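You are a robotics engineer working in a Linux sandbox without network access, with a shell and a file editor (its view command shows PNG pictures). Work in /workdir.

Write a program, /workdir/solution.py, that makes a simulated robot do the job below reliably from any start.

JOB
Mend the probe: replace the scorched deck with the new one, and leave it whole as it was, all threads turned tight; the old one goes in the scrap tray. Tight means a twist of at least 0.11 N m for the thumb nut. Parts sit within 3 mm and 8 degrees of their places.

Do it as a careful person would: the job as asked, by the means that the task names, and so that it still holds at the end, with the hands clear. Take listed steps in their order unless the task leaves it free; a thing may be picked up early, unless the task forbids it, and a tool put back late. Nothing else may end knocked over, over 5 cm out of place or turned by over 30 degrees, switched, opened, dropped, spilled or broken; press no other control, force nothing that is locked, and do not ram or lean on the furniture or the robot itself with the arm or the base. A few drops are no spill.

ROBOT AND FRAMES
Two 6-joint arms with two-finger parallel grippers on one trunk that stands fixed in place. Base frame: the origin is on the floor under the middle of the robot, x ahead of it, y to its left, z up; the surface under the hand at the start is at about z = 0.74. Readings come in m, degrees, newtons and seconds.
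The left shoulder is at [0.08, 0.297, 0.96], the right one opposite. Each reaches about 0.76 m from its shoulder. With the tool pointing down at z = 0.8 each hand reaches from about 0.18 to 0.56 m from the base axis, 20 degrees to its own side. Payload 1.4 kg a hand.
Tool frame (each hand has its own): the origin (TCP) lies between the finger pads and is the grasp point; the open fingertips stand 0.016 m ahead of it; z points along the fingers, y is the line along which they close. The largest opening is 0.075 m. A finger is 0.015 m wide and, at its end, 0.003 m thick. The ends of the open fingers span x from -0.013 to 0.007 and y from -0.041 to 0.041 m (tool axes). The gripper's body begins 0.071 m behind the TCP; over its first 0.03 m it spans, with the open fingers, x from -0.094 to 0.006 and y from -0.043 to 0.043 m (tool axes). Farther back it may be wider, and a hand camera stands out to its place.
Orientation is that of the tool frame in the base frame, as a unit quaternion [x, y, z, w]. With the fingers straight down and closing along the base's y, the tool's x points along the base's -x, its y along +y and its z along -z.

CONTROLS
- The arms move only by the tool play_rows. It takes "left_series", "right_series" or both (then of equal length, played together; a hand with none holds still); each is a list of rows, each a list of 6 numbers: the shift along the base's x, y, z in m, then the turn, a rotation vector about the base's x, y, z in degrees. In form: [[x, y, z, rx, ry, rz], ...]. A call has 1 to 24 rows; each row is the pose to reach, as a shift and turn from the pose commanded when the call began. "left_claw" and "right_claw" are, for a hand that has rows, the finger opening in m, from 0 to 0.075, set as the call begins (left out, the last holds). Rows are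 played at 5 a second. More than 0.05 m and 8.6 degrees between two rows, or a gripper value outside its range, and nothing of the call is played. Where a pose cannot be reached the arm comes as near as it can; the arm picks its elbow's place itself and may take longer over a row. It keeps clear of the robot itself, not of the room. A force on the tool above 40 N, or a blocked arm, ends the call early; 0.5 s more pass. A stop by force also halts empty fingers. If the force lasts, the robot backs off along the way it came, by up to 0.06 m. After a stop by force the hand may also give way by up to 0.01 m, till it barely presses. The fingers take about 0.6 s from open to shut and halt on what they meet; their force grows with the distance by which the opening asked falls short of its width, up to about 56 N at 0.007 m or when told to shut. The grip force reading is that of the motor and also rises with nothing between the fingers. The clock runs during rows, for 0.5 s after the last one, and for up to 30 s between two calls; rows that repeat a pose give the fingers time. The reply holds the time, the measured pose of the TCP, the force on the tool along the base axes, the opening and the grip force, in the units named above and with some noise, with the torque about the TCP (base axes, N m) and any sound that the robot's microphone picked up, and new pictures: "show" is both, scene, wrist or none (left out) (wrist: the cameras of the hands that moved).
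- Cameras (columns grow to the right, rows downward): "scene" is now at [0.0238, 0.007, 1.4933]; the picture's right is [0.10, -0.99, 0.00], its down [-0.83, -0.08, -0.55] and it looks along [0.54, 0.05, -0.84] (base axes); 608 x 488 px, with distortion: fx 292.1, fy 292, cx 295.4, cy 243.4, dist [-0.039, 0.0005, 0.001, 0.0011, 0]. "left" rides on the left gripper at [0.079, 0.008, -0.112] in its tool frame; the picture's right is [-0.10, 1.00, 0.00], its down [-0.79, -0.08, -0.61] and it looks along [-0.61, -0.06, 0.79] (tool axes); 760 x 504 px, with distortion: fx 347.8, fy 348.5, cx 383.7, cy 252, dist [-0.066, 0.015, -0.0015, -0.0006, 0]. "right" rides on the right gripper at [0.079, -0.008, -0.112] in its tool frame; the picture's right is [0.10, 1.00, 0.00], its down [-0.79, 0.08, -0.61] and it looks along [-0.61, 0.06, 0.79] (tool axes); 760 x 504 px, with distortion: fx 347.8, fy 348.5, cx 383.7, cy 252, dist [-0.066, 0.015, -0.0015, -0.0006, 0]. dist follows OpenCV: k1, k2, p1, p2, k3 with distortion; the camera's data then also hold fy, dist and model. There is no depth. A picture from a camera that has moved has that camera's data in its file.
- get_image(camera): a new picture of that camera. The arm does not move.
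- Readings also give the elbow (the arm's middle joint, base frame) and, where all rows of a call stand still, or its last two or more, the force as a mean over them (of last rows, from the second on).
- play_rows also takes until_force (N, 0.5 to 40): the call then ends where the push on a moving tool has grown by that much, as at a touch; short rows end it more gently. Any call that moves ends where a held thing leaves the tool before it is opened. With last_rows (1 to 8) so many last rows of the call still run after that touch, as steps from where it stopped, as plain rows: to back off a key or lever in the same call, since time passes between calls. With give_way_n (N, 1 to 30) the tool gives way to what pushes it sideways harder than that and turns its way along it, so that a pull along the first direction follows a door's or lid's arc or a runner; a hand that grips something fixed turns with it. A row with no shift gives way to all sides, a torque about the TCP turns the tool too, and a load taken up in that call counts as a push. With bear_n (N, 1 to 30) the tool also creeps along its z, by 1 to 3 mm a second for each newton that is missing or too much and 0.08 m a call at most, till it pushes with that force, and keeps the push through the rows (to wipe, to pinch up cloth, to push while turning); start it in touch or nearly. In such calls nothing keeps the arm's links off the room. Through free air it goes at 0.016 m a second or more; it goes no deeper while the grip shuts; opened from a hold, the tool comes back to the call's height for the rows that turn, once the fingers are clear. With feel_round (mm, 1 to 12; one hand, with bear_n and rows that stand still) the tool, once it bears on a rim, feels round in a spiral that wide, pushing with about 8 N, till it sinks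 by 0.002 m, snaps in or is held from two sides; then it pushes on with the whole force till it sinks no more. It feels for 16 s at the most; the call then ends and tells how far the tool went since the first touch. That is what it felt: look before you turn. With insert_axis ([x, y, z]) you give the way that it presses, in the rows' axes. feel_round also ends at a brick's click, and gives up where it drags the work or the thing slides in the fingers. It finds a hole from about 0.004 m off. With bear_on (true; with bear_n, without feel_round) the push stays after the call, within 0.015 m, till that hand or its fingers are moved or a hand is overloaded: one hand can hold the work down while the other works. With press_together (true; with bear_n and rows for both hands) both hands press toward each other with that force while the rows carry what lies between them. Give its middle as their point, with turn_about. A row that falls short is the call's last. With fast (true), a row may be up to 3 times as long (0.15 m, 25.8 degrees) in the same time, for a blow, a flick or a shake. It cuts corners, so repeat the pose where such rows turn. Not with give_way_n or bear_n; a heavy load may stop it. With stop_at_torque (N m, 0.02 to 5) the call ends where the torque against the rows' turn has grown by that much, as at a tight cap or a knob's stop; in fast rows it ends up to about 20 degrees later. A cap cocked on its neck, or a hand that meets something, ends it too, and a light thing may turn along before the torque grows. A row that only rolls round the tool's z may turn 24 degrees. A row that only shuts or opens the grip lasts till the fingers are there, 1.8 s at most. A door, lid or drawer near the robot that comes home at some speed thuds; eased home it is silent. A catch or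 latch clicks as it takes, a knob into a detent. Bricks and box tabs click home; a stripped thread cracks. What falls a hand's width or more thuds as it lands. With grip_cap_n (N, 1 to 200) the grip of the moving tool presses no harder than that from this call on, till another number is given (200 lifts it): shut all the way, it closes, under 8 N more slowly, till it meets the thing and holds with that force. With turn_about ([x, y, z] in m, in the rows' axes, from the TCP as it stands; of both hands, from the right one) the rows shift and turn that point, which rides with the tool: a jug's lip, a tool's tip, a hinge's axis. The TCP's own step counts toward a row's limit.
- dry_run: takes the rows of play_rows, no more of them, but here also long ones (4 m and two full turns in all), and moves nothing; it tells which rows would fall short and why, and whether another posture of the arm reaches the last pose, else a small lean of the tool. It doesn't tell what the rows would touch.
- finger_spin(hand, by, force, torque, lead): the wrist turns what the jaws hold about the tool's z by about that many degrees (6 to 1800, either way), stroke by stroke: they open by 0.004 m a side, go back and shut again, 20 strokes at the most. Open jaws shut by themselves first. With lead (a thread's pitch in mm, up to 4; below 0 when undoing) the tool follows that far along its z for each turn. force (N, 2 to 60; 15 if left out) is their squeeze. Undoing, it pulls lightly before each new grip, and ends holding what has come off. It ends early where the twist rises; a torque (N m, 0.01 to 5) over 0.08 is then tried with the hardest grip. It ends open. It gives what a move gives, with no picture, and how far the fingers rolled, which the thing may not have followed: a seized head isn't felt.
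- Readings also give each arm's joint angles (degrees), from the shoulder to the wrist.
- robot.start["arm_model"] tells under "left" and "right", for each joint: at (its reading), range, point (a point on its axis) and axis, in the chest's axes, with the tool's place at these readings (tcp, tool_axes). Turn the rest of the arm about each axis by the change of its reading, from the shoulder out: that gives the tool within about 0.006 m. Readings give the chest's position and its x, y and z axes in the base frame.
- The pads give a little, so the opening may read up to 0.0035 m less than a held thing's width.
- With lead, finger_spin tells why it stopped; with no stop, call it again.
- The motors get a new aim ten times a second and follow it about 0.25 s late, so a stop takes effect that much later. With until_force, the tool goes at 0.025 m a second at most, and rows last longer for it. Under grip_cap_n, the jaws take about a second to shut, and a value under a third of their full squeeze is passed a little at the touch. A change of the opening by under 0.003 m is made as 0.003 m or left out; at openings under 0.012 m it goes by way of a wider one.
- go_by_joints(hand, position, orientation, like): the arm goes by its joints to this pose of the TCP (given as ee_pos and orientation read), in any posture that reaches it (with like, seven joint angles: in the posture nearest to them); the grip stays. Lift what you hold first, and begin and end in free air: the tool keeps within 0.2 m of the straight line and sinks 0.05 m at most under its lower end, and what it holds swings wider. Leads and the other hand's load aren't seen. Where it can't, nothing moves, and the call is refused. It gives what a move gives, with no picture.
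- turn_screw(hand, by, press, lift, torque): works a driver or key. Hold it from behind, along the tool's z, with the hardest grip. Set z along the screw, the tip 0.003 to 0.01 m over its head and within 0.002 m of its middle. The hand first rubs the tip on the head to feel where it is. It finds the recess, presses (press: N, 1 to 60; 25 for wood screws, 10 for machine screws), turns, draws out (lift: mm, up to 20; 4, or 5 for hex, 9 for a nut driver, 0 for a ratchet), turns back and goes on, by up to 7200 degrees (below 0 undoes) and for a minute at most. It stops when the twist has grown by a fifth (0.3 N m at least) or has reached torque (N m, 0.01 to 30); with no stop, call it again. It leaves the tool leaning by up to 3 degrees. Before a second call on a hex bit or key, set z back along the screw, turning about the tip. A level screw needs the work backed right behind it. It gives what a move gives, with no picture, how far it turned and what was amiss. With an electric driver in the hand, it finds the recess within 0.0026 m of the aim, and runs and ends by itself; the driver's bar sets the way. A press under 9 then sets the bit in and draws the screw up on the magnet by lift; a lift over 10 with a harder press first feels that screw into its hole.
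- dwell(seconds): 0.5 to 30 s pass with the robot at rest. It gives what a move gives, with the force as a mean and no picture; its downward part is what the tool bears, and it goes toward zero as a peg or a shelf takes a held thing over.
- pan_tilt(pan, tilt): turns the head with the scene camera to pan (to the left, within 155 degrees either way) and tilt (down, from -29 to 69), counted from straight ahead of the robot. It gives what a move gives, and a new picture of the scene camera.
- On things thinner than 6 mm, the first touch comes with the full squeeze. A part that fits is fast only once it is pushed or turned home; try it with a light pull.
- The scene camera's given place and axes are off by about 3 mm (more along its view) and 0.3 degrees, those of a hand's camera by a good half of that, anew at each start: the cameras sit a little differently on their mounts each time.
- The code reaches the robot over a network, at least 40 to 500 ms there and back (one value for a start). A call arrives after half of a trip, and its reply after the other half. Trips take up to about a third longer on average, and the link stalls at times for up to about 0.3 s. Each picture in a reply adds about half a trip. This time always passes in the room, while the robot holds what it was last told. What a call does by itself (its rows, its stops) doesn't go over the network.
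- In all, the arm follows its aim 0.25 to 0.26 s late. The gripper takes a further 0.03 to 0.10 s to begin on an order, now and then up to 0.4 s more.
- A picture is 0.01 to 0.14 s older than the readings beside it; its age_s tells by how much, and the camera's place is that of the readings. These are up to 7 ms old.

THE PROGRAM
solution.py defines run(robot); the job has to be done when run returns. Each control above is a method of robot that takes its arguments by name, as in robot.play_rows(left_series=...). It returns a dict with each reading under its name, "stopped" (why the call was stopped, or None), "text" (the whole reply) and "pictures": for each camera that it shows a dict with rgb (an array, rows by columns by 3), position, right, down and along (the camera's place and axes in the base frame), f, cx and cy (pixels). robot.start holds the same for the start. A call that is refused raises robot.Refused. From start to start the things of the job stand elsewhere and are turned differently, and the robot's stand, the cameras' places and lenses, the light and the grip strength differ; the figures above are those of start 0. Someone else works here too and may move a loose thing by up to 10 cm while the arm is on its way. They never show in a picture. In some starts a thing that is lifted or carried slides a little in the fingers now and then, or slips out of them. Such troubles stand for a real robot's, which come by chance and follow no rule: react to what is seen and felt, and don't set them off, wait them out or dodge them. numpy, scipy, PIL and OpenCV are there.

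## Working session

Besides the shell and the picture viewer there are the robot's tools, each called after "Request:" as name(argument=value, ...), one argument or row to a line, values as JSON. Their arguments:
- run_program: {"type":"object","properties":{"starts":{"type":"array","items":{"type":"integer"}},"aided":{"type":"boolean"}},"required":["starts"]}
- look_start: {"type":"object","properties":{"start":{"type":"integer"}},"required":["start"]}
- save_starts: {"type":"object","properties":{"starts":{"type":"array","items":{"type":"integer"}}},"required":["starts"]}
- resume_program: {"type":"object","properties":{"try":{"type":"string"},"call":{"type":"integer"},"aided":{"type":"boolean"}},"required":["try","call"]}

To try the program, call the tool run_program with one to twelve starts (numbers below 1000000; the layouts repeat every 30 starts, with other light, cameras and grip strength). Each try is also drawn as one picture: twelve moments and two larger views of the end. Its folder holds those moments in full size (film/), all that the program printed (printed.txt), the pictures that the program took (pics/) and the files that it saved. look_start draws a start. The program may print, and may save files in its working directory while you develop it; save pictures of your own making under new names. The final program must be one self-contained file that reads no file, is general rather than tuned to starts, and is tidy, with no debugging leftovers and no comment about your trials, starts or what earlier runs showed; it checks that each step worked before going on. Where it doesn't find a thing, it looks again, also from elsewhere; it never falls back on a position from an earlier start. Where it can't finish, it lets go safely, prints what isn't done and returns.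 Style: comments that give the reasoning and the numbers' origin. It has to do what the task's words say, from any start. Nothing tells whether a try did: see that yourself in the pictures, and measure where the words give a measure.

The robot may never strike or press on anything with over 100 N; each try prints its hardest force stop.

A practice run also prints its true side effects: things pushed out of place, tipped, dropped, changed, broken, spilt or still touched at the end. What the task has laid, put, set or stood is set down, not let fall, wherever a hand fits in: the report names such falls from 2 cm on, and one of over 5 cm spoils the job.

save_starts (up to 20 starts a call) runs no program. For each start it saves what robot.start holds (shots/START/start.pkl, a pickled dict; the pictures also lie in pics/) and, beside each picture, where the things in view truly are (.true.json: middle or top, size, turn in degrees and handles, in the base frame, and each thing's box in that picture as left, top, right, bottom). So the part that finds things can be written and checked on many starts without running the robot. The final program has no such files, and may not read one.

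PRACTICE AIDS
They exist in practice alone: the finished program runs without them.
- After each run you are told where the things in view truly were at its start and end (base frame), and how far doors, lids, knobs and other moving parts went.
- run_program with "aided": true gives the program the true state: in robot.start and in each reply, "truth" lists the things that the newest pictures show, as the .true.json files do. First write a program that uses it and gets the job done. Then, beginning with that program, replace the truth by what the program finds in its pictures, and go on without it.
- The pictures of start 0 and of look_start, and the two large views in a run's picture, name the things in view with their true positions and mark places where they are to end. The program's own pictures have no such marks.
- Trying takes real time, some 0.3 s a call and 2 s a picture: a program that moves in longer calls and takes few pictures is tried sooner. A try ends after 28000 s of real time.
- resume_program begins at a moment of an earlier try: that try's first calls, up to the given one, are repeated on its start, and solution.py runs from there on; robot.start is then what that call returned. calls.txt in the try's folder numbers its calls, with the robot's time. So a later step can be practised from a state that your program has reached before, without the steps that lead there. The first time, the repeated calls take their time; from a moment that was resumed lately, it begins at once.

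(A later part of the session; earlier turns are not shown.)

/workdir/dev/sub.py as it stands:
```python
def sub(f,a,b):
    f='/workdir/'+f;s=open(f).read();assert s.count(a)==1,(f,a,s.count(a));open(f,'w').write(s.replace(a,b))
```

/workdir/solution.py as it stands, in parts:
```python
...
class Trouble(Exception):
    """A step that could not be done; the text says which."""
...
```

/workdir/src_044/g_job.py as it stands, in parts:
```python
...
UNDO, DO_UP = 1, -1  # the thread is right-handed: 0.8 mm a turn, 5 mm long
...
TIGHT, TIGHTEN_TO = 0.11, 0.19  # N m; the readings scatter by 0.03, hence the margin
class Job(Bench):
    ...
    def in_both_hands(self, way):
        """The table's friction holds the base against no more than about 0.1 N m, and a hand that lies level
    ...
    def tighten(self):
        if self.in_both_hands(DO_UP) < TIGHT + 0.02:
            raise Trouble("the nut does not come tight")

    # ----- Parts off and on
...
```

Request:
run_program(
  starts=[2030,2031,2032,2033,2034,2035,2036,2037,2038,2039,2050,2054],
)

```text
start 2030: the program ran to its end; ended at 833 s after 424 calls; force stops 0; side effects: none; picture: runs/044_start2030/film.png
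truly, at the start (base frame, m): probe base middle [0.5, 0.32, 0.802], turned -167.0 degrees; new deck middle [0.39, -0.023, 0.749], turned 34.0 degrees; camera deck middle [0.5, 0.32, 0.797], turned -167.0 degrees; compass deck middle [0.5, 0.32, 0.815], turned -167.0 degrees; radio deck middle [0.5, 0.32, 0.833], turned -167.0 degrees; probe shell middle [0.5, 0.32, 0.806], turned -167.0 degrees; probe lid middle [0.5, 0.32, 0.847], turned -167.0 degrees; thumb nut middle [0.5, 0.32, 0.859], turned -167.0 degrees; scorched deck middle [0.5, 0.32, 0.779], turned -167.0 degrees; scrap tray top [0.55, 0.01, 0.744], turned -90.0 degrees; scrap tray middle [0.55, 0.01, 0.752], turned -90.0 degrees; main spar middle [0.54, 0.497, 0.759], turned 0.0 degrees; rear spar middle [0.54, 0.533, 0.758], turned 0.0 degrees; spar rest middle [0.54, 0.515, 0.747], turned 0.0 degrees; servo rib middle [0.468, 0.594, 0.761], turned -90.0 degrees
truly, at the end (base frame, m): probe base middle [0.502, 0.319, 0.802], turned -169.0 degrees; new deck middle [0.502, 0.32, 0.779], turned -169.0 degrees; camera deck middle [0.502, 0.32, 0.797], turned -169.0 degrees; compass deck middle [0.502, 0.32, 0.815], turned -168.0 degrees; radio deck middle [0.502, 0.32, 0.833], turned -169.0 degrees; probe shell middle [0.502, 0.32, 0.806], turned -168.0 degrees; probe lid middle [0.503, 0.319, 0.847], turned -169.0 degrees; thumb nut middle [0.502, 0.319, 0.859], turned -97.0 degrees; scorched deck middle [0.549, 0.011, 0.753], turned 161.0 degrees; scrap tray top [0.55, 0.01, 0.744], turned -90.0 degrees; servo rib middle [0.468, 0.594, 0.761], turned -90.0 degrees; rear spar middle [0.54, 0.533, 0.758], turned 0.0 degrees; main spar middle [0.54, 0.497, 0.759], turned 0.0 degrees; wing rib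 middle [0.467, 0.647, 0.76], turned -90.0 degrees; wing rib middle [0.472, 0.684, 0.762], turned -90.0 degrees; rib holder middle [0.472, 0.655, 0.748], turned -90.0 degrees
Done: the new deck is in, the nut is tight and the scorched deck is in the tray.

start 2031: the program ran to its end; ended at 846 s after 398 calls; force stops 0; side effects: none; picture: runs/044_start2031/film.png
truly, at the start (base frame, m): probe base middle [0.481, 0.22, 0.802], turned -109.0 degrees; new deck middle [0.378, 0.015, 0.749], turned -132.0 degrees; camera deck middle [0.481, 0.22, 0.797], turned -109.0 degrees; compass deck middle [0.481, 0.22, 0.815], turned -109.0 degrees; radio deck middle [0.481, 0.22, 0.833], turned -109.0 degrees; probe shell middle [0.481, 0.22, 0.806], turned -109.0 degrees; probe lid middle [0.481, 0.22, 0.847], turned -109.0 degrees; thumb nut middle [0.481, 0.22, 0.859], turned -109.0 degrees; scorched deck middle [0.481, 0.22, 0.779], turned -109.0 degrees; scrap tray top [0.521, 0.04, 0.744], turned 63.0 degrees; servo rib middle [0.468, 0.494, 0.761], turned -90.0 degrees; rear spar middle [0.54, 0.433, 0.758], turned 0.0 degrees; main spar middle [0.54, 0.397, 0.759], turned 0.0 degrees; wing rib middle [0.467, 0.547, 0.76], turned -90.0 degrees; spar rest middle [0.54, 0.415, 0.747], turned 0.0 degrees; rib holder middle [0.472, 0.555, 0.748], turned -90.0 degrees
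truly, at the end (base frame, m): probe base middle [0.481, 0.211, 0.802], turned -107.0 degrees; new deck middle [0.48, 0.211, 0.779], turned -107.0 degrees; camera deck middle [0.481, 0.211, 0.797], turned -105.0 degrees; compass deck middle [0.481, 0.211, 0.815], turned -106.0 degrees; radio deck middle [0.48, 0.211, 0.833], turned -106.0 degrees; probe shell middle [0.481, 0.211, 0.806], turned -107.0 degrees; probe lid middle [0.481, 0.211, 0.847], turned -108.0 degrees; thumb nut middle [0.481, 0.211, 0.859], turned 89.0 degrees; scorched deck middle [0.519, 0.04, 0.753], turned -146.0 degrees; scrap tray top [0.521, 0.04, 0.744], turned 63.0 degrees; servo rib middle [0.468, 0.494, 0.761], turned -90.0 degrees; wing rib middle [0.467, 0.547, 0.76], turned -90.0 degrees; wing rib middle [0.472, 0.584, 0.762], turned -90.0 degrees; rib holder middle [0.472, 0.555, 0.748], turned -90.0 degrees; wing rib middle [0.464, 0.621, 0.759], turned -90.0 degrees; rear spar middle [0.54, 0.433, 0.758], turned 0.0 degrees
Done: the new deck is in, the nut is tight and the scorched deck is in the tray.

start 2032: the program ran to its end; ended at 816 s after 431 calls; force stops 0; side effects: none; picture: runs/044_start2032/film.png
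truly, at the start (base frame, m): probe base middle [0.542, 0.239, 0.802], turned -20.0 degrees; new deck middle [0.456, 0.063, 0.749], turned 37.0 degrees; camera deck middle [0.542, 0.239, 0.797], turned -20.0 degrees; compass deck middle [0.542, 0.239, 0.815], turned -20.0 degrees; radio deck middle [0.542, 0.239, 0.833], turned -20.0 degrees; probe shell middle [0.542, 0.239, 0.806], turned -20.0 degrees; probe lid middle [0.542, 0.239, 0.847], turned -20.0 degrees; thumb nut middle [0.542, 0.239, 0.859], turned -20.0 degrees; scorched deck middle [0.542, 0.239, 0.779], turned -20.0 degrees; scrap tray top [0.65, -0.04, 0.744], turned -90.0 degrees; servo rib middle [0.568, 0.544, 0.761], turned -90.0 degrees; main spar middle [0.64, 0.447, 0.759], turned 0.0 degrees; rear spar middle [0.64, 0.483, 0.758], turned 0.0 degrees; wing rib middle [0.567, 0.597, 0.76], turned -90.0 degrees; spar rest middle [0.64, 0.465, 0.747], turned 0.0 degrees; scrap tray middle [0.65, -0.04, 0.752], turned -90.0 degrees
truly, at the end (base frame, m): probe base middle [0.547, 0.233, 0.802], turned -18.0 degrees; new deck middle [0.548, 0.233, 0.779], turned -19.0 degrees; camera deck middle [0.548, 0.232, 0.797], turned -19.0 degrees; compass deck middle [0.547, 0.233, 0.815], turned -18.0 degrees; radio deck middle [0.547, 0.233, 0.833], turned -18.0 degrees; probe shell middle [0.547, 0.232, 0.806], turned -20.0 degrees; probe lid middle [0.547, 0.233, 0.847], turned -19.0 degrees; thumb nut middle [0.547, 0.233, 0.859], turned -25.0 degrees; scorched deck middle [0.649, -0.04, 0.753], turned -96.0 degrees; scrap tray top [0.65, -0.04, 0.744], turned -90.0 degrees; servo rib middle [0.568, 0.544, 0.761], turned -90.0 degrees; wing rib middle [0.567, 0.597, 0.76], turned -90.0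 degrees; wing rib middle [0.572, 0.634, 0.762], turned -90.0 degrees; rib holder middle [0.572, 0.605, 0.748], turned -90.0 degrees; rear spar middle [0.64, 0.483, 0.758], turned 0.0 degrees; wing rib middle [0.564, 0.671, 0.759], turned -90.0 degrees
Trouble: the left arm was stopped: stopped in row 5 (left hand): the held thing left the tool; the commanded pose is now the measured one
Done: the new deck is in, the nut is tight and the scorched deck is in the tray.

start 2033: the program ran to its end; ended at 879 s after 419 calls; force stops 0; side effects: none; picture: runs/044_start2033/film.png
truly, at the start (base frame, m): probe base middle [0.405, 0.195, 0.802], turned -71.0 degrees; new deck middle [0.509, 0.053, 0.749], turned 18.0 degrees; camera deck middle [0.405, 0.195, 0.797], turned -71.0 degrees; compass deck middle [0.405, 0.195, 0.815], turned -71.0 degrees; radio deck middle [0.405, 0.195, 0.833], turned -71.0 degrees; probe shell middle [0.405, 0.195, 0.806], turned -71.0 degrees; probe lid middle [0.405, 0.195, 0.847], turned -71.0 degrees; thumb nut middle [0.405, 0.195, 0.859], turned -71.0 degrees; scorched deck middle [0.405, 0.195, 0.779], turned -71.0 degrees; scrap tray top [0.452, 0.331, 0.744], turned 78.0 degrees; scrap tray middle [0.452, 0.331, 0.752], turned 78.0 degrees; main spar middle [0.54, 0.547, 0.759], turned 0.0 degrees; rear spar middle [0.54, 0.583, 0.758], turned 0.0 degrees; spar rest middle [0.54, 0.565, 0.747], turned 0.0 degrees; servo rib middle [0.468, 0.644, 0.761], turned -90.0 degrees; wing rib middle [0.467, 0.697, 0.76], turned -90.0 degrees
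truly, at the end (base frame, m): probe base middle [0.403, 0.197, 0.802], turned -72.0 degrees; new deck middle [0.403, 0.196, 0.779], turned -71.0 degrees; camera deck middle [0.403, 0.196, 0.797], turned -72.0 degrees; compass deck middle [0.404, 0.197, 0.815], turned -72.0 degrees; radio deck middle [0.404, 0.197, 0.833], turned -72.0 degrees; probe shell middle [0.403, 0.196, 0.806], turned -72.0 degrees; probe lid middle [0.404, 0.196, 0.847], turned -73.0 degrees; thumb nut middle [0.403, 0.197, 0.859], turned -80.0 degrees; scorched deck middle [0.435, 0.335, 0.753], turned -59.0 degrees; scrap tray top [0.452, 0.332, 0.744], turned 78.0 degrees; scrap tray middle [0.452, 0.332, 0.752], turned 78.0 degrees; main spar middle [0.54, 0.547, 0.759], turned 0.0 degrees; servo rib middle [0.468, 0.644, 0.761], turned -90.0 degrees; rear spar middle [0.54, 0.583, 0.758], turned 0.0 degrees; wing rib middle [0.467, 0.697, 0.76], turned -90.0 degrees; spar rest middle [0.54, 0.565, 0.747], turned 0.0 degrees
Done: the new deck is in, the nut is tight and the scorched deck is in the tray.

start 2034: the program ran to its end; ended at 892 s after 401 calls; force stops 0; side effects: none; picture: runs/044_start2034/film.png
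truly, at the start (base frame, m): probe base middle [0.553, 0.206, 0.802], turned -108.0 degrees; new deck middle [0.381, 0.178, 0.749], turned 1.0 degrees; camera deck middle [0.553, 0.206, 0.797], turned -108.0 degrees; compass deck middle [0.553, 0.206, 0.815], turned -108.0 degrees; radio deck middle [0.553, 0.206, 0.833], turned -108.0 degrees; probe shell middle [0.553, 0.206, 0.806], turned -108.0 degrees; probe lid middle [0.553, 0.206, 0.847], turned -108.0 degrees; thumb nut middle [0.553, 0.206, 0.859], turned -108.0 degrees; scorched deck middle [0.553, 0.206, 0.779], turned -108.0 degrees; scrap tray top [0.347, 0.053, 0.744], turned -108.0 degrees; scrap tray middle [0.347, 0.053, 0.752], turned -108.0 degrees; main spar middle [0.54, 0.497, 0.759], turned 0.0 degrees; rear spar middle [0.54, 0.533, 0.758], turned 0.0 degrees; spar rest middle [0.54, 0.515, 0.747], turned 0.0 degrees
truly, at the end (base frame, m): probe base middle [0.555, 0.202, 0.802], turned -109.0 degrees; new deck middle [0.555, 0.203, 0.779], turned -110.0 degrees; camera deck middle [0.555, 0.203, 0.797], turned -111.0 degrees; compass deck middle [0.555, 0.203, 0.815], turned -110.0 degrees; radio deck middle [0.555, 0.203, 0.833], turned -110.0 degrees; probe shell middle [0.555, 0.203, 0.806], turned -107.0 degrees; probe lid middle [0.556, 0.202, 0.847], turned -109.0 degrees; thumb nut middle [0.555, 0.202, 0.859], turned 90.0 degrees; scorched deck middle [0.33, 0.06, 0.753], turned -132.0 degrees; scrap tray top [0.347, 0.053, 0.744], turned -108.0 degrees; servo rib middle [0.468, 0.594, 0.761], turned -90.0 degrees; rear spar middle [0.54, 0.533, 0.758], turned 0.0 degrees; main spar middle [0.54, 0.497, 0.759], turned 0.0 degrees; wing rib middle [0.467, 0.647, 0.76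], turned -90.0 degrees; spar rest middle [0.54, 0.515, 0.747], turned 0.0 degrees; wing rib middle [0.472, 0.684, 0.762], turned -90.0 degrees
Done: the new deck is in, the nut is tight and the scorched deck is in the tray.

start 2035: the program ran to its end; ended at 786 s after 435 calls; force stops 0; side effects: none; picture: runs/044_start2035/film.png
truly, at the start (base frame, m): probe base middle [0.569, 0.271, 0.802], turned -76.0 degrees; new deck middle [0.313, 0.093, 0.749], turned -15.0 degrees; camera deck middle [0.569, 0.271, 0.797], turned -76.0 degrees; compass deck middle [0.569, 0.271, 0.815], turned -76.0 degrees; radio deck middle [0.569, 0.271, 0.833], turned -76.0 degrees; probe shell middle [0.569, 0.271, 0.806], turned -76.0 degrees; probe lid middle [0.569, 0.271, 0.847], turned -76.0 degrees; thumb nut middle [0.569, 0.271, 0.859], turned -76.0 degrees; scorched deck middle [0.569, 0.271, 0.779], turned -76.0 degrees; scrap tray top [0.55, 0.06, 0.744], turned -90.0 degrees; scrap tray middle [0.55, 0.06, 0.752], turned -90.0 degrees; main spar middle [0.54, 0.547, 0.759], turned 0.0 degrees; rear spar middle [0.54, 0.583, 0.758], turned 0.0 degrees; spar rest middle [0.54, 0.565, 0.747], turned 0.0 degrees
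truly, at the end (base frame, m): probe base middle [0.571, 0.274, 0.802], turned -75.0 degrees; new deck middle [0.57, 0.274, 0.779], turned -75.0 degrees; camera deck middle [0.571, 0.274, 0.797], turned -75.0 degrees; compass deck middle [0.57, 0.274, 0.815], turned -75.0 degrees; radio deck middle [0.57, 0.274, 0.833], turned -75.0 degrees; probe shell middle [0.571, 0.274, 0.806], turned -75.0 degrees; probe lid middle [0.571, 0.274, 0.847], turned -75.0 degrees; thumb nut middle [0.571, 0.274, 0.859], turned -99.0 degrees; scorched deck middle [0.542, 0.06, 0.753], turned -68.0 degrees; scrap tray top [0.55, 0.058, 0.744], turned -90.0 degrees; main spar middle [0.54, 0.547, 0.759], turned 0.0 degrees; servo rib middle [0.468, 0.644, 0.761], turned -90.0 degrees; rear spar middle [0.54, 0.583, 0.758], turned 0.0 degrees; wing rib middle [0.467, 0.697, 0.76], turned -90.0 degrees; spar rest middle [0.54, 0.565, 0.747], turned 0.0 degrees; rib holder middle [0.472, 0.705, 0.748], turned -90.0 degrees
Done: the new deck is in, the nut is tight and the scorched deck is in the tray.

start 2036: the program ran to its end; ended at 856 s after 447 calls; force stops 0; side effects: none; picture: runs/044_start2036/film.png
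truly, at the start (base frame, m): probe base middle [0.373, 0.215, 0.802], turned -48.0 degrees; new deck middle [0.322, 0.053, 0.749], turned -10.0 degrees; camera deck middle [0.373, 0.215, 0.797], turned -48.0 degrees; compass deck middle [0.373, 0.215, 0.815], turned -48.0 degrees; radio deck middle [0.373, 0.215, 0.833], turned -48.0 degrees; probe shell middle [0.373, 0.215, 0.806], turned -48.0 degrees; probe lid middle [0.373, 0.215, 0.847], turned -48.0 degrees; thumb nut middle [0.373, 0.215, 0.859], turned -48.0 degrees; scorched deck middle [0.373, 0.215, 0.779], turned -48.0 degrees; scrap tray top [0.55, 0.01, 0.744], turned -90.0 degrees; scrap tray middle [0.55, 0.01, 0.752], turned -90.0 degrees; main spar middle [0.54, 0.497, 0.759], turned 0.0 degrees; rear spar middle [0.54, 0.533, 0.758], turned 0.0 degrees; spar rest middle [0.54, 0.515, 0.747], turned 0.0 degrees
truly, at the end (base frame, m): probe base middle [0.373, 0.213, 0.802], turned -48.0 degrees; new deck middle [0.373, 0.213, 0.779], turned -49.0 degrees; camera deck middle [0.373, 0.213, 0.797], turned -49.0 degrees; compass deck middle [0.373, 0.213, 0.815], turned -48.0 degrees; radio deck middle [0.373, 0.213, 0.833], turned -48.0 degrees; probe shell middle [0.373, 0.213, 0.806], turned -51.0 degrees; probe lid middle [0.373, 0.213, 0.847], turned -46.0 degrees; thumb nut middle [0.373, 0.213, 0.859], turned -74.0 degrees; scorched deck middle [0.551, 0.011, 0.753], turned -59.0 degrees; scrap tray top [0.55, 0.01, 0.744], turned -90.0 degrees; servo rib middle [0.468, 0.594, 0.761], turned -90.0 degrees; rear spar middle [0.54, 0.533, 0.758], turned 0.0 degrees; main spar middle [0.54, 0.497, 0.759], turned 0.0 degrees; wing rib middle [0.467, 0.647, 0.76], turned -90.0 degrees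; wing rib middle [0.472, 0.684, 0.762], turned -90.0 degrees; rib holder middle [0.472, 0.655, 0.748], turned -90.0 degrees
Done: the new deck is in, the nut is tight and the scorched deck is in the tray.

start 2037: the program ran to its end; ended at 832 s after 430 calls; force stops 0; side effects: none; picture: runs/044_start2037/film.png
truly, at the start (base frame, m): probe base middle [0.534, 0.213, 0.802], turned -139.0 degrees; new deck middle [0.544, 0.075, 0.749], turned 122.0 degrees; camera deck middle [0.534, 0.213, 0.797], turned -139.0 degrees; compass deck middle [0.534, 0.213, 0.815], turned -139.0 degrees; radio deck middle [0.534, 0.213, 0.833], turned -139.0 degrees; probe shell middle [0.534, 0.213, 0.806], turned -139.0 degrees; probe lid middle [0.534, 0.213, 0.847], turned -139.0 degrees; thumb nut middle [0.534, 0.213, 0.859], turned -139.0 degrees; scorched deck middle [0.534, 0.213, 0.779], turned -139.0 degrees; scrap tray top [0.343, 0.076, 0.744], turned 165.0 degrees; scrap tray middle [0.343, 0.076, 0.752], turned 165.0 degrees; main spar middle [0.54, 0.447, 0.759], turned 0.0 degrees; rear spar middle [0.54, 0.483, 0.758], turned 0.0 degrees; spar rest middle [0.54, 0.465, 0.747], turned 0.0 degrees; servo rib middle [0.468, 0.544, 0.761], turned -90.0 degrees; wing rib middle [0.467, 0.597, 0.76], turned -90.0 degrees
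truly, at the end (base frame, m): probe base middle [0.536, 0.228, 0.802], turned -138.0 degrees; new deck middle [0.536, 0.227, 0.779], turned -137.0 degrees; camera deck middle [0.536, 0.227, 0.797], turned -136.0 degrees; compass deck middle [0.536, 0.228, 0.815], turned -138.0 degrees; radio deck middle [0.536, 0.227, 0.833], turned -138.0 degrees; probe shell middle [0.536, 0.228, 0.806], turned -136.0 degrees; probe lid middle [0.536, 0.228, 0.847], turned -141.0 degrees; thumb nut middle [0.536, 0.228, 0.859], turned -151.0 degrees; scorched deck middle [0.339, 0.079, 0.753], turned 55.0 degrees; scrap tray top [0.34, 0.075, 0.744], turned 165.0 degrees; servo rib middle [0.468, 0.544, 0.761], turned -90.0 degrees; wing rib middle [0.467, 0.597, 0.76], turned -90.0 degrees; rear spar middle [0.54, 0.483, 0.758], turned 0.0 degrees; wing rib middle [0.472, 0.634, 0.762], turned -90.0 degrees; main spar middle [0.54, 0.447, 0.759], turned 0.0 degrees; rib holder middle [0.472, 0.605, 0.748], turned -90.0 degrees
Done: the new deck is in, the nut is tight and the scorched deck is in the tray.

start 2038: the program ran to its end; ended at 750 s after 386 calls; force stops 0; side effects: none; picture: runs/044_start2038/film.png
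truly, at the start (base frame, m): probe base middle [0.39, 0.191, 0.802], turned -32.0 degrees; new deck middle [0.441, 0.282, 0.749], turned 14.0 degrees; camera deck middle [0.39, 0.191, 0.797], turned -32.0 degrees; compass deck middle [0.39, 0.191, 0.815], turned -32.0 degrees; radio deck middle [0.39, 0.191, 0.833], turned -32.0 degrees; probe shell middle [0.39, 0.191, 0.806], turned -32.0 degrees; probe lid middle [0.39, 0.191, 0.847], turned -32.0 degrees; thumb nut middle [0.39, 0.191, 0.859], turned -32.0 degrees; scorched deck middle [0.39, 0.191, 0.779], turned -32.0 degrees; scrap tray top [0.55, 0.01, 0.744], turned -90.0 degrees; scrap tray middle [0.55, 0.01, 0.752], turned -90.0 degrees; main spar middle [0.54, 0.497, 0.759], turned 0.0 degrees; rear spar middle [0.54, 0.533, 0.758], turned 0.0 degrees; spar rest middle [0.54, 0.515, 0.747], turned 0.0 degrees; servo rib middle [0.468, 0.594, 0.761], turned -90.0 degrees; wing rib middle [0.467, 0.647, 0.76], turned -90.0 degrees
truly, at the end (base frame, m): probe base middle [0.389, 0.19, 0.802], turned -30.0 degrees; new deck middle [0.389, 0.191, 0.779], turned -31.0 degrees; camera deck middle [0.389, 0.191, 0.797], turned -30.0 degrees; compass deck middle [0.389, 0.191, 0.815], turned -30.0 degrees; radio deck middle [0.389, 0.191, 0.833], turned -30.0 degrees; probe shell middle [0.389, 0.19, 0.806], turned -30.0 degrees; probe lid middle [0.389, 0.191, 0.847], turned -30.0 degrees; thumb nut middle [0.389, 0.19, 0.859], turned -51.0 degrees; scorched deck middle [0.55, 0.011, 0.753], turned -6.0 degrees; scrap tray top [0.55, 0.01, 0.744], turned -90.0 degrees; servo rib middle [0.468, 0.594, 0.761], turned -90.0 degrees; rear spar middle [0.54, 0.533, 0.758], turned 0.0 degrees; main spar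 middle [0.54, 0.497, 0.759], turned 0.0 degrees; wing rib middle [0.467, 0.647, 0.76], turned -90.0 degrees; spar rest middle [0.54, 0.515, 0.747], turned 0.0 degrees; rib holder middle [0.472, 0.655, 0.748], turned -90.0 degrees
Done: the new deck is in, the nut is tight and the scorched deck is in the tray.

start 2039: the program ran to its end; ended at 763 s after 405 calls; force stops 0; side effects: none; picture: runs/044_start2039/film.png
truly, at the start (base frame, m): probe base middle [0.473, 0.291, 0.802], turned -21.0 degrees; new deck middle [0.451, 0.208, 0.749], turned 77.0 degrees; camera deck middle [0.473, 0.291, 0.797], turned -21.0 degrees; compass deck middle [0.473, 0.291, 0.815], turned -21.0 degrees; radio deck middle [0.473, 0.291, 0.833], turned -21.0 degrees; probe shell middle [0.473, 0.291, 0.806], turned -21.0 degrees; probe lid middle [0.473, 0.291, 0.847], turned -21.0 degrees; thumb nut middle [0.473, 0.291, 0.859], turned -21.0 degrees; scorched deck middle [0.473, 0.291, 0.779], turned -21.0 degrees; scrap tray top [0.446, 0.038, 0.744], turned -177.0 degrees; scrap tray middle [0.446, 0.038, 0.752], turned -177.0 degrees; main spar middle [0.59, 0.547, 0.759], turned 0.0 degrees; rear spar middle [0.59, 0.583, 0.758], turned 0.0 degrees; leaflet middle [0.703, 0.222, 0.873], turned -80.0 degrees; spar rest middle [0.59, 0.565, 0.747], turned 0.0 degrees; servo rib middle [0.518, 0.644, 0.761], turned -90.0 degrees
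truly, at the end (base frame, m): probe base middle [0.474, 0.288, 0.802], turned -22.0 degrees; new deck middle [0.474, 0.287, 0.779], turned -23.0 degrees; camera deck middle [0.474, 0.287, 0.797], turned -22.0 degrees; compass deck middle [0.474, 0.288, 0.815], turned -23.0 degrees; radio deck middle [0.474, 0.288, 0.833], turned -24.0 degrees; probe shell middle [0.474, 0.287, 0.806], turned -23.0 degrees; probe lid middle [0.474, 0.288, 0.847], turned -21.0 degrees; thumb nut middle [0.474, 0.288, 0.859], turned -160.0 degrees; scorched deck middle [0.446, 0.042, 0.753], turned -101.0 degrees; scrap tray top [0.446, 0.038, 0.744], turned -177.0 degrees; servo rib middle [0.518, 0.644, 0.761], turned -90.0 degrees; main spar middle [0.59, 0.547, 0.759], turned 0.0 degrees; rear spar middle [0.59, 0.583, 0.758], turned 0.0 degrees; wing rib middle [0.517, 0.697, 0.76], turned -90.0 degrees; spar rest middle [0.59, 0.565, 0.747], turned 0.0 degrees; rib holder middle [0.522, 0.705, 0.748], turned -90.0 degrees
Done: the new deck is in, the nut is tight and the scorched deck is in the tray.

start 2050: the program ran to its end; ended at 816 s after 446 calls; force stops 0; side effects: none; picture: runs/044_start2050/film.png
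truly, at the start (base frame, m): probe base middle [0.559, 0.286, 0.802], turned -137.0 degrees; new deck middle [0.4, 0.199, 0.749], turned -44.0 degrees; camera deck middle [0.559, 0.286, 0.797], turned -137.0 degrees; compass deck middle [0.559, 0.286, 0.815], turned -137.0 degrees; radio deck middle [0.559, 0.286, 0.833], turned -137.0 degrees; probe shell middle [0.559, 0.286, 0.806], turned -137.0 degrees; probe lid middle [0.559, 0.286, 0.847], turned -137.0 degrees; thumb nut middle [0.559, 0.286, 0.859], turned -137.0 degrees; scorched deck middle [0.559, 0.286, 0.779], turned -137.0 degrees; scrap tray top [0.496, -0.015, 0.744], turned -175.0 degrees; scrap tray middle [0.496, -0.015, 0.752], turned -175.0 degrees; main spar middle [0.59, 0.497, 0.759], turned 0.0 degrees; rear spar middle [0.59, 0.533, 0.758], turned 0.0 degrees; servo rib middle [0.518, 0.594, 0.761], turned -90.0 degrees; spar rest middle [0.59, 0.515, 0.747], turned 0.0 degrees
truly, at the end (base frame, m): probe base middle [0.568, 0.284, 0.802], turned -141.0 degrees; new deck middle [0.568, 0.284, 0.779], turned -142.0 degrees; camera deck middle [0.568, 0.284, 0.797], turned -142.0 degrees; compass deck middle [0.568, 0.284, 0.815], turned -141.0 degrees; radio deck middle [0.568, 0.284, 0.833], turned -142.0 degrees; probe shell middle [0.568, 0.284, 0.806], turned -140.0 degrees; probe lid middle [0.568, 0.284, 0.847], turned -141.0 degrees; thumb nut middle [0.568, 0.284, 0.859], turned -167.0 degrees; scorched deck middle [0.493, -0.013, 0.753], turned 156.0 degrees; scrap tray top [0.494, -0.015, 0.744], turned -175.0 degrees; servo rib middle [0.518, 0.594, 0.761], turned -90.0 degrees; wing rib middle [0.517, 0.647, 0.76], turned -90.0 degrees; rear spar middle [0.59, 0.533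, 0.758], turned 0.0 degrees; main spar middle [0.59, 0.497, 0.759], turned 0.0 degrees; wing rib middle [0.522, 0.684, 0.762], turned -90.0 degrees; rib holder middle [0.522, 0.655, 0.748], turned -90.0 degrees
Done: the new deck is in, the nut is tight and the scorched deck is in the tray.

start 2054: the program ran to its end; ended at 805 s after 441 calls; force stops 0; side effects: none; picture: runs/044_start2054/film.png
truly, at the start (base frame, m): probe base middle [0.521, 0.164, 0.802], turned -34.0 degrees; new deck middle [0.419, 0.236, 0.749], turned -148.0 degrees; camera deck middle [0.521, 0.164, 0.797], turned -34.0 degrees; compass deck middle [0.521, 0.164, 0.815], turned -34.0 degrees; radio deck middle [0.521, 0.164, 0.833], turned -34.0 degrees; probe shell middle [0.521, 0.164, 0.806], turned -34.0 degrees; probe lid middle [0.521, 0.164, 0.847], turned -34.0 degrees; thumb nut middle [0.521, 0.164, 0.859], turned -34.0 degrees; scorched deck middle [0.521, 0.164, 0.779], turned -34.0 degrees; scrap tray top [0.55, 0.01, 0.744], turned -90.0 degrees; scrap tray middle [0.55, 0.01, 0.752], turned -90.0 degrees; main spar middle [0.54, 0.497, 0.759], turned 0.0 degrees; rear spar middle [0.54, 0.533, 0.758], turned 0.0 degrees; spar rest middle [0.54, 0.515, 0.747], turned 0.0 degrees; servo rib middle [0.468, 0.594, 0.761], turned -90.0 degrees
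truly, at the end (base frame, m): probe base middle [0.525, 0.165, 0.802], turned -34.0 degrees; new deck middle [0.525, 0.164, 0.779], turned -35.0 degrees; camera deck middle [0.525, 0.165, 0.797], turned -34.0 degrees; compass deck middle [0.525, 0.165, 0.815], turned -34.0 degrees; radio deck middle [0.525, 0.165, 0.833], turned -34.0 degrees; probe shell middle [0.525, 0.165, 0.806], turned -35.0 degrees; probe lid middle [0.525, 0.165, 0.847], turned -37.0 degrees; thumb nut middle [0.525, 0.165, 0.859], turned -176.0 degrees; scorched deck middle [0.55, 0.01, 0.753], turned -5.0 degrees; scrap tray top [0.55, 0.01, 0.744], turned -90.0 degrees; servo rib middle [0.468, 0.594, 0.761], turned -90.0 degrees; rear spar middle [0.54, 0.533, 0.758], turned 0.0 degrees; main spar middle [0.54, 0.497, 0.759], turned 0.0 degrees; wing rib middle [0.467, 0.647, 0.76], turned -90.0 degrees; wing rib middle [0.472, 0.684, 0.762], turned -90.0 degrees; rib holder middle [0.472, 0.655, 0.748], turned -90.0 degrees
Done: the new deck is in, the nut is tight and the scorched deck is in the tray.
```

```bash
cd /workdir && PYTHONPATH=dev python3 - <<'E'
from sub import sub
sub('src/g_job.py', """        if self.in_both_hands(DO_UP) < TIGHT + 0.02:
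            raise Trouble("the nut does not come tight")
""", """        twist = self.in_both_hands(DO_UP)
        if twist < TIGHT + 0.02:
            raise Trouble("the nut does not come tight")
        print(f"The nut has taken a twist of {twist:.2f} N m.")
""")
E
python3 dev/release.py && awk 'length>120' solution.py; cp solution.py dev/release_045.py; rm -rf src_045; cp -r src src_045; diff dev/release_044.py solution.py
```

```text
1938 lines; longest 119
1638c1638,1639
<         if self.in_both_hands(DO_UP) < TIGHT + 0.02:
---
>         twist = self.in_both_hands(DO_UP)
>         if twist < TIGHT + 0.02:
1639a1641
>         print(f"The nut has taken a twist of {twist:.2f} N m.")
```

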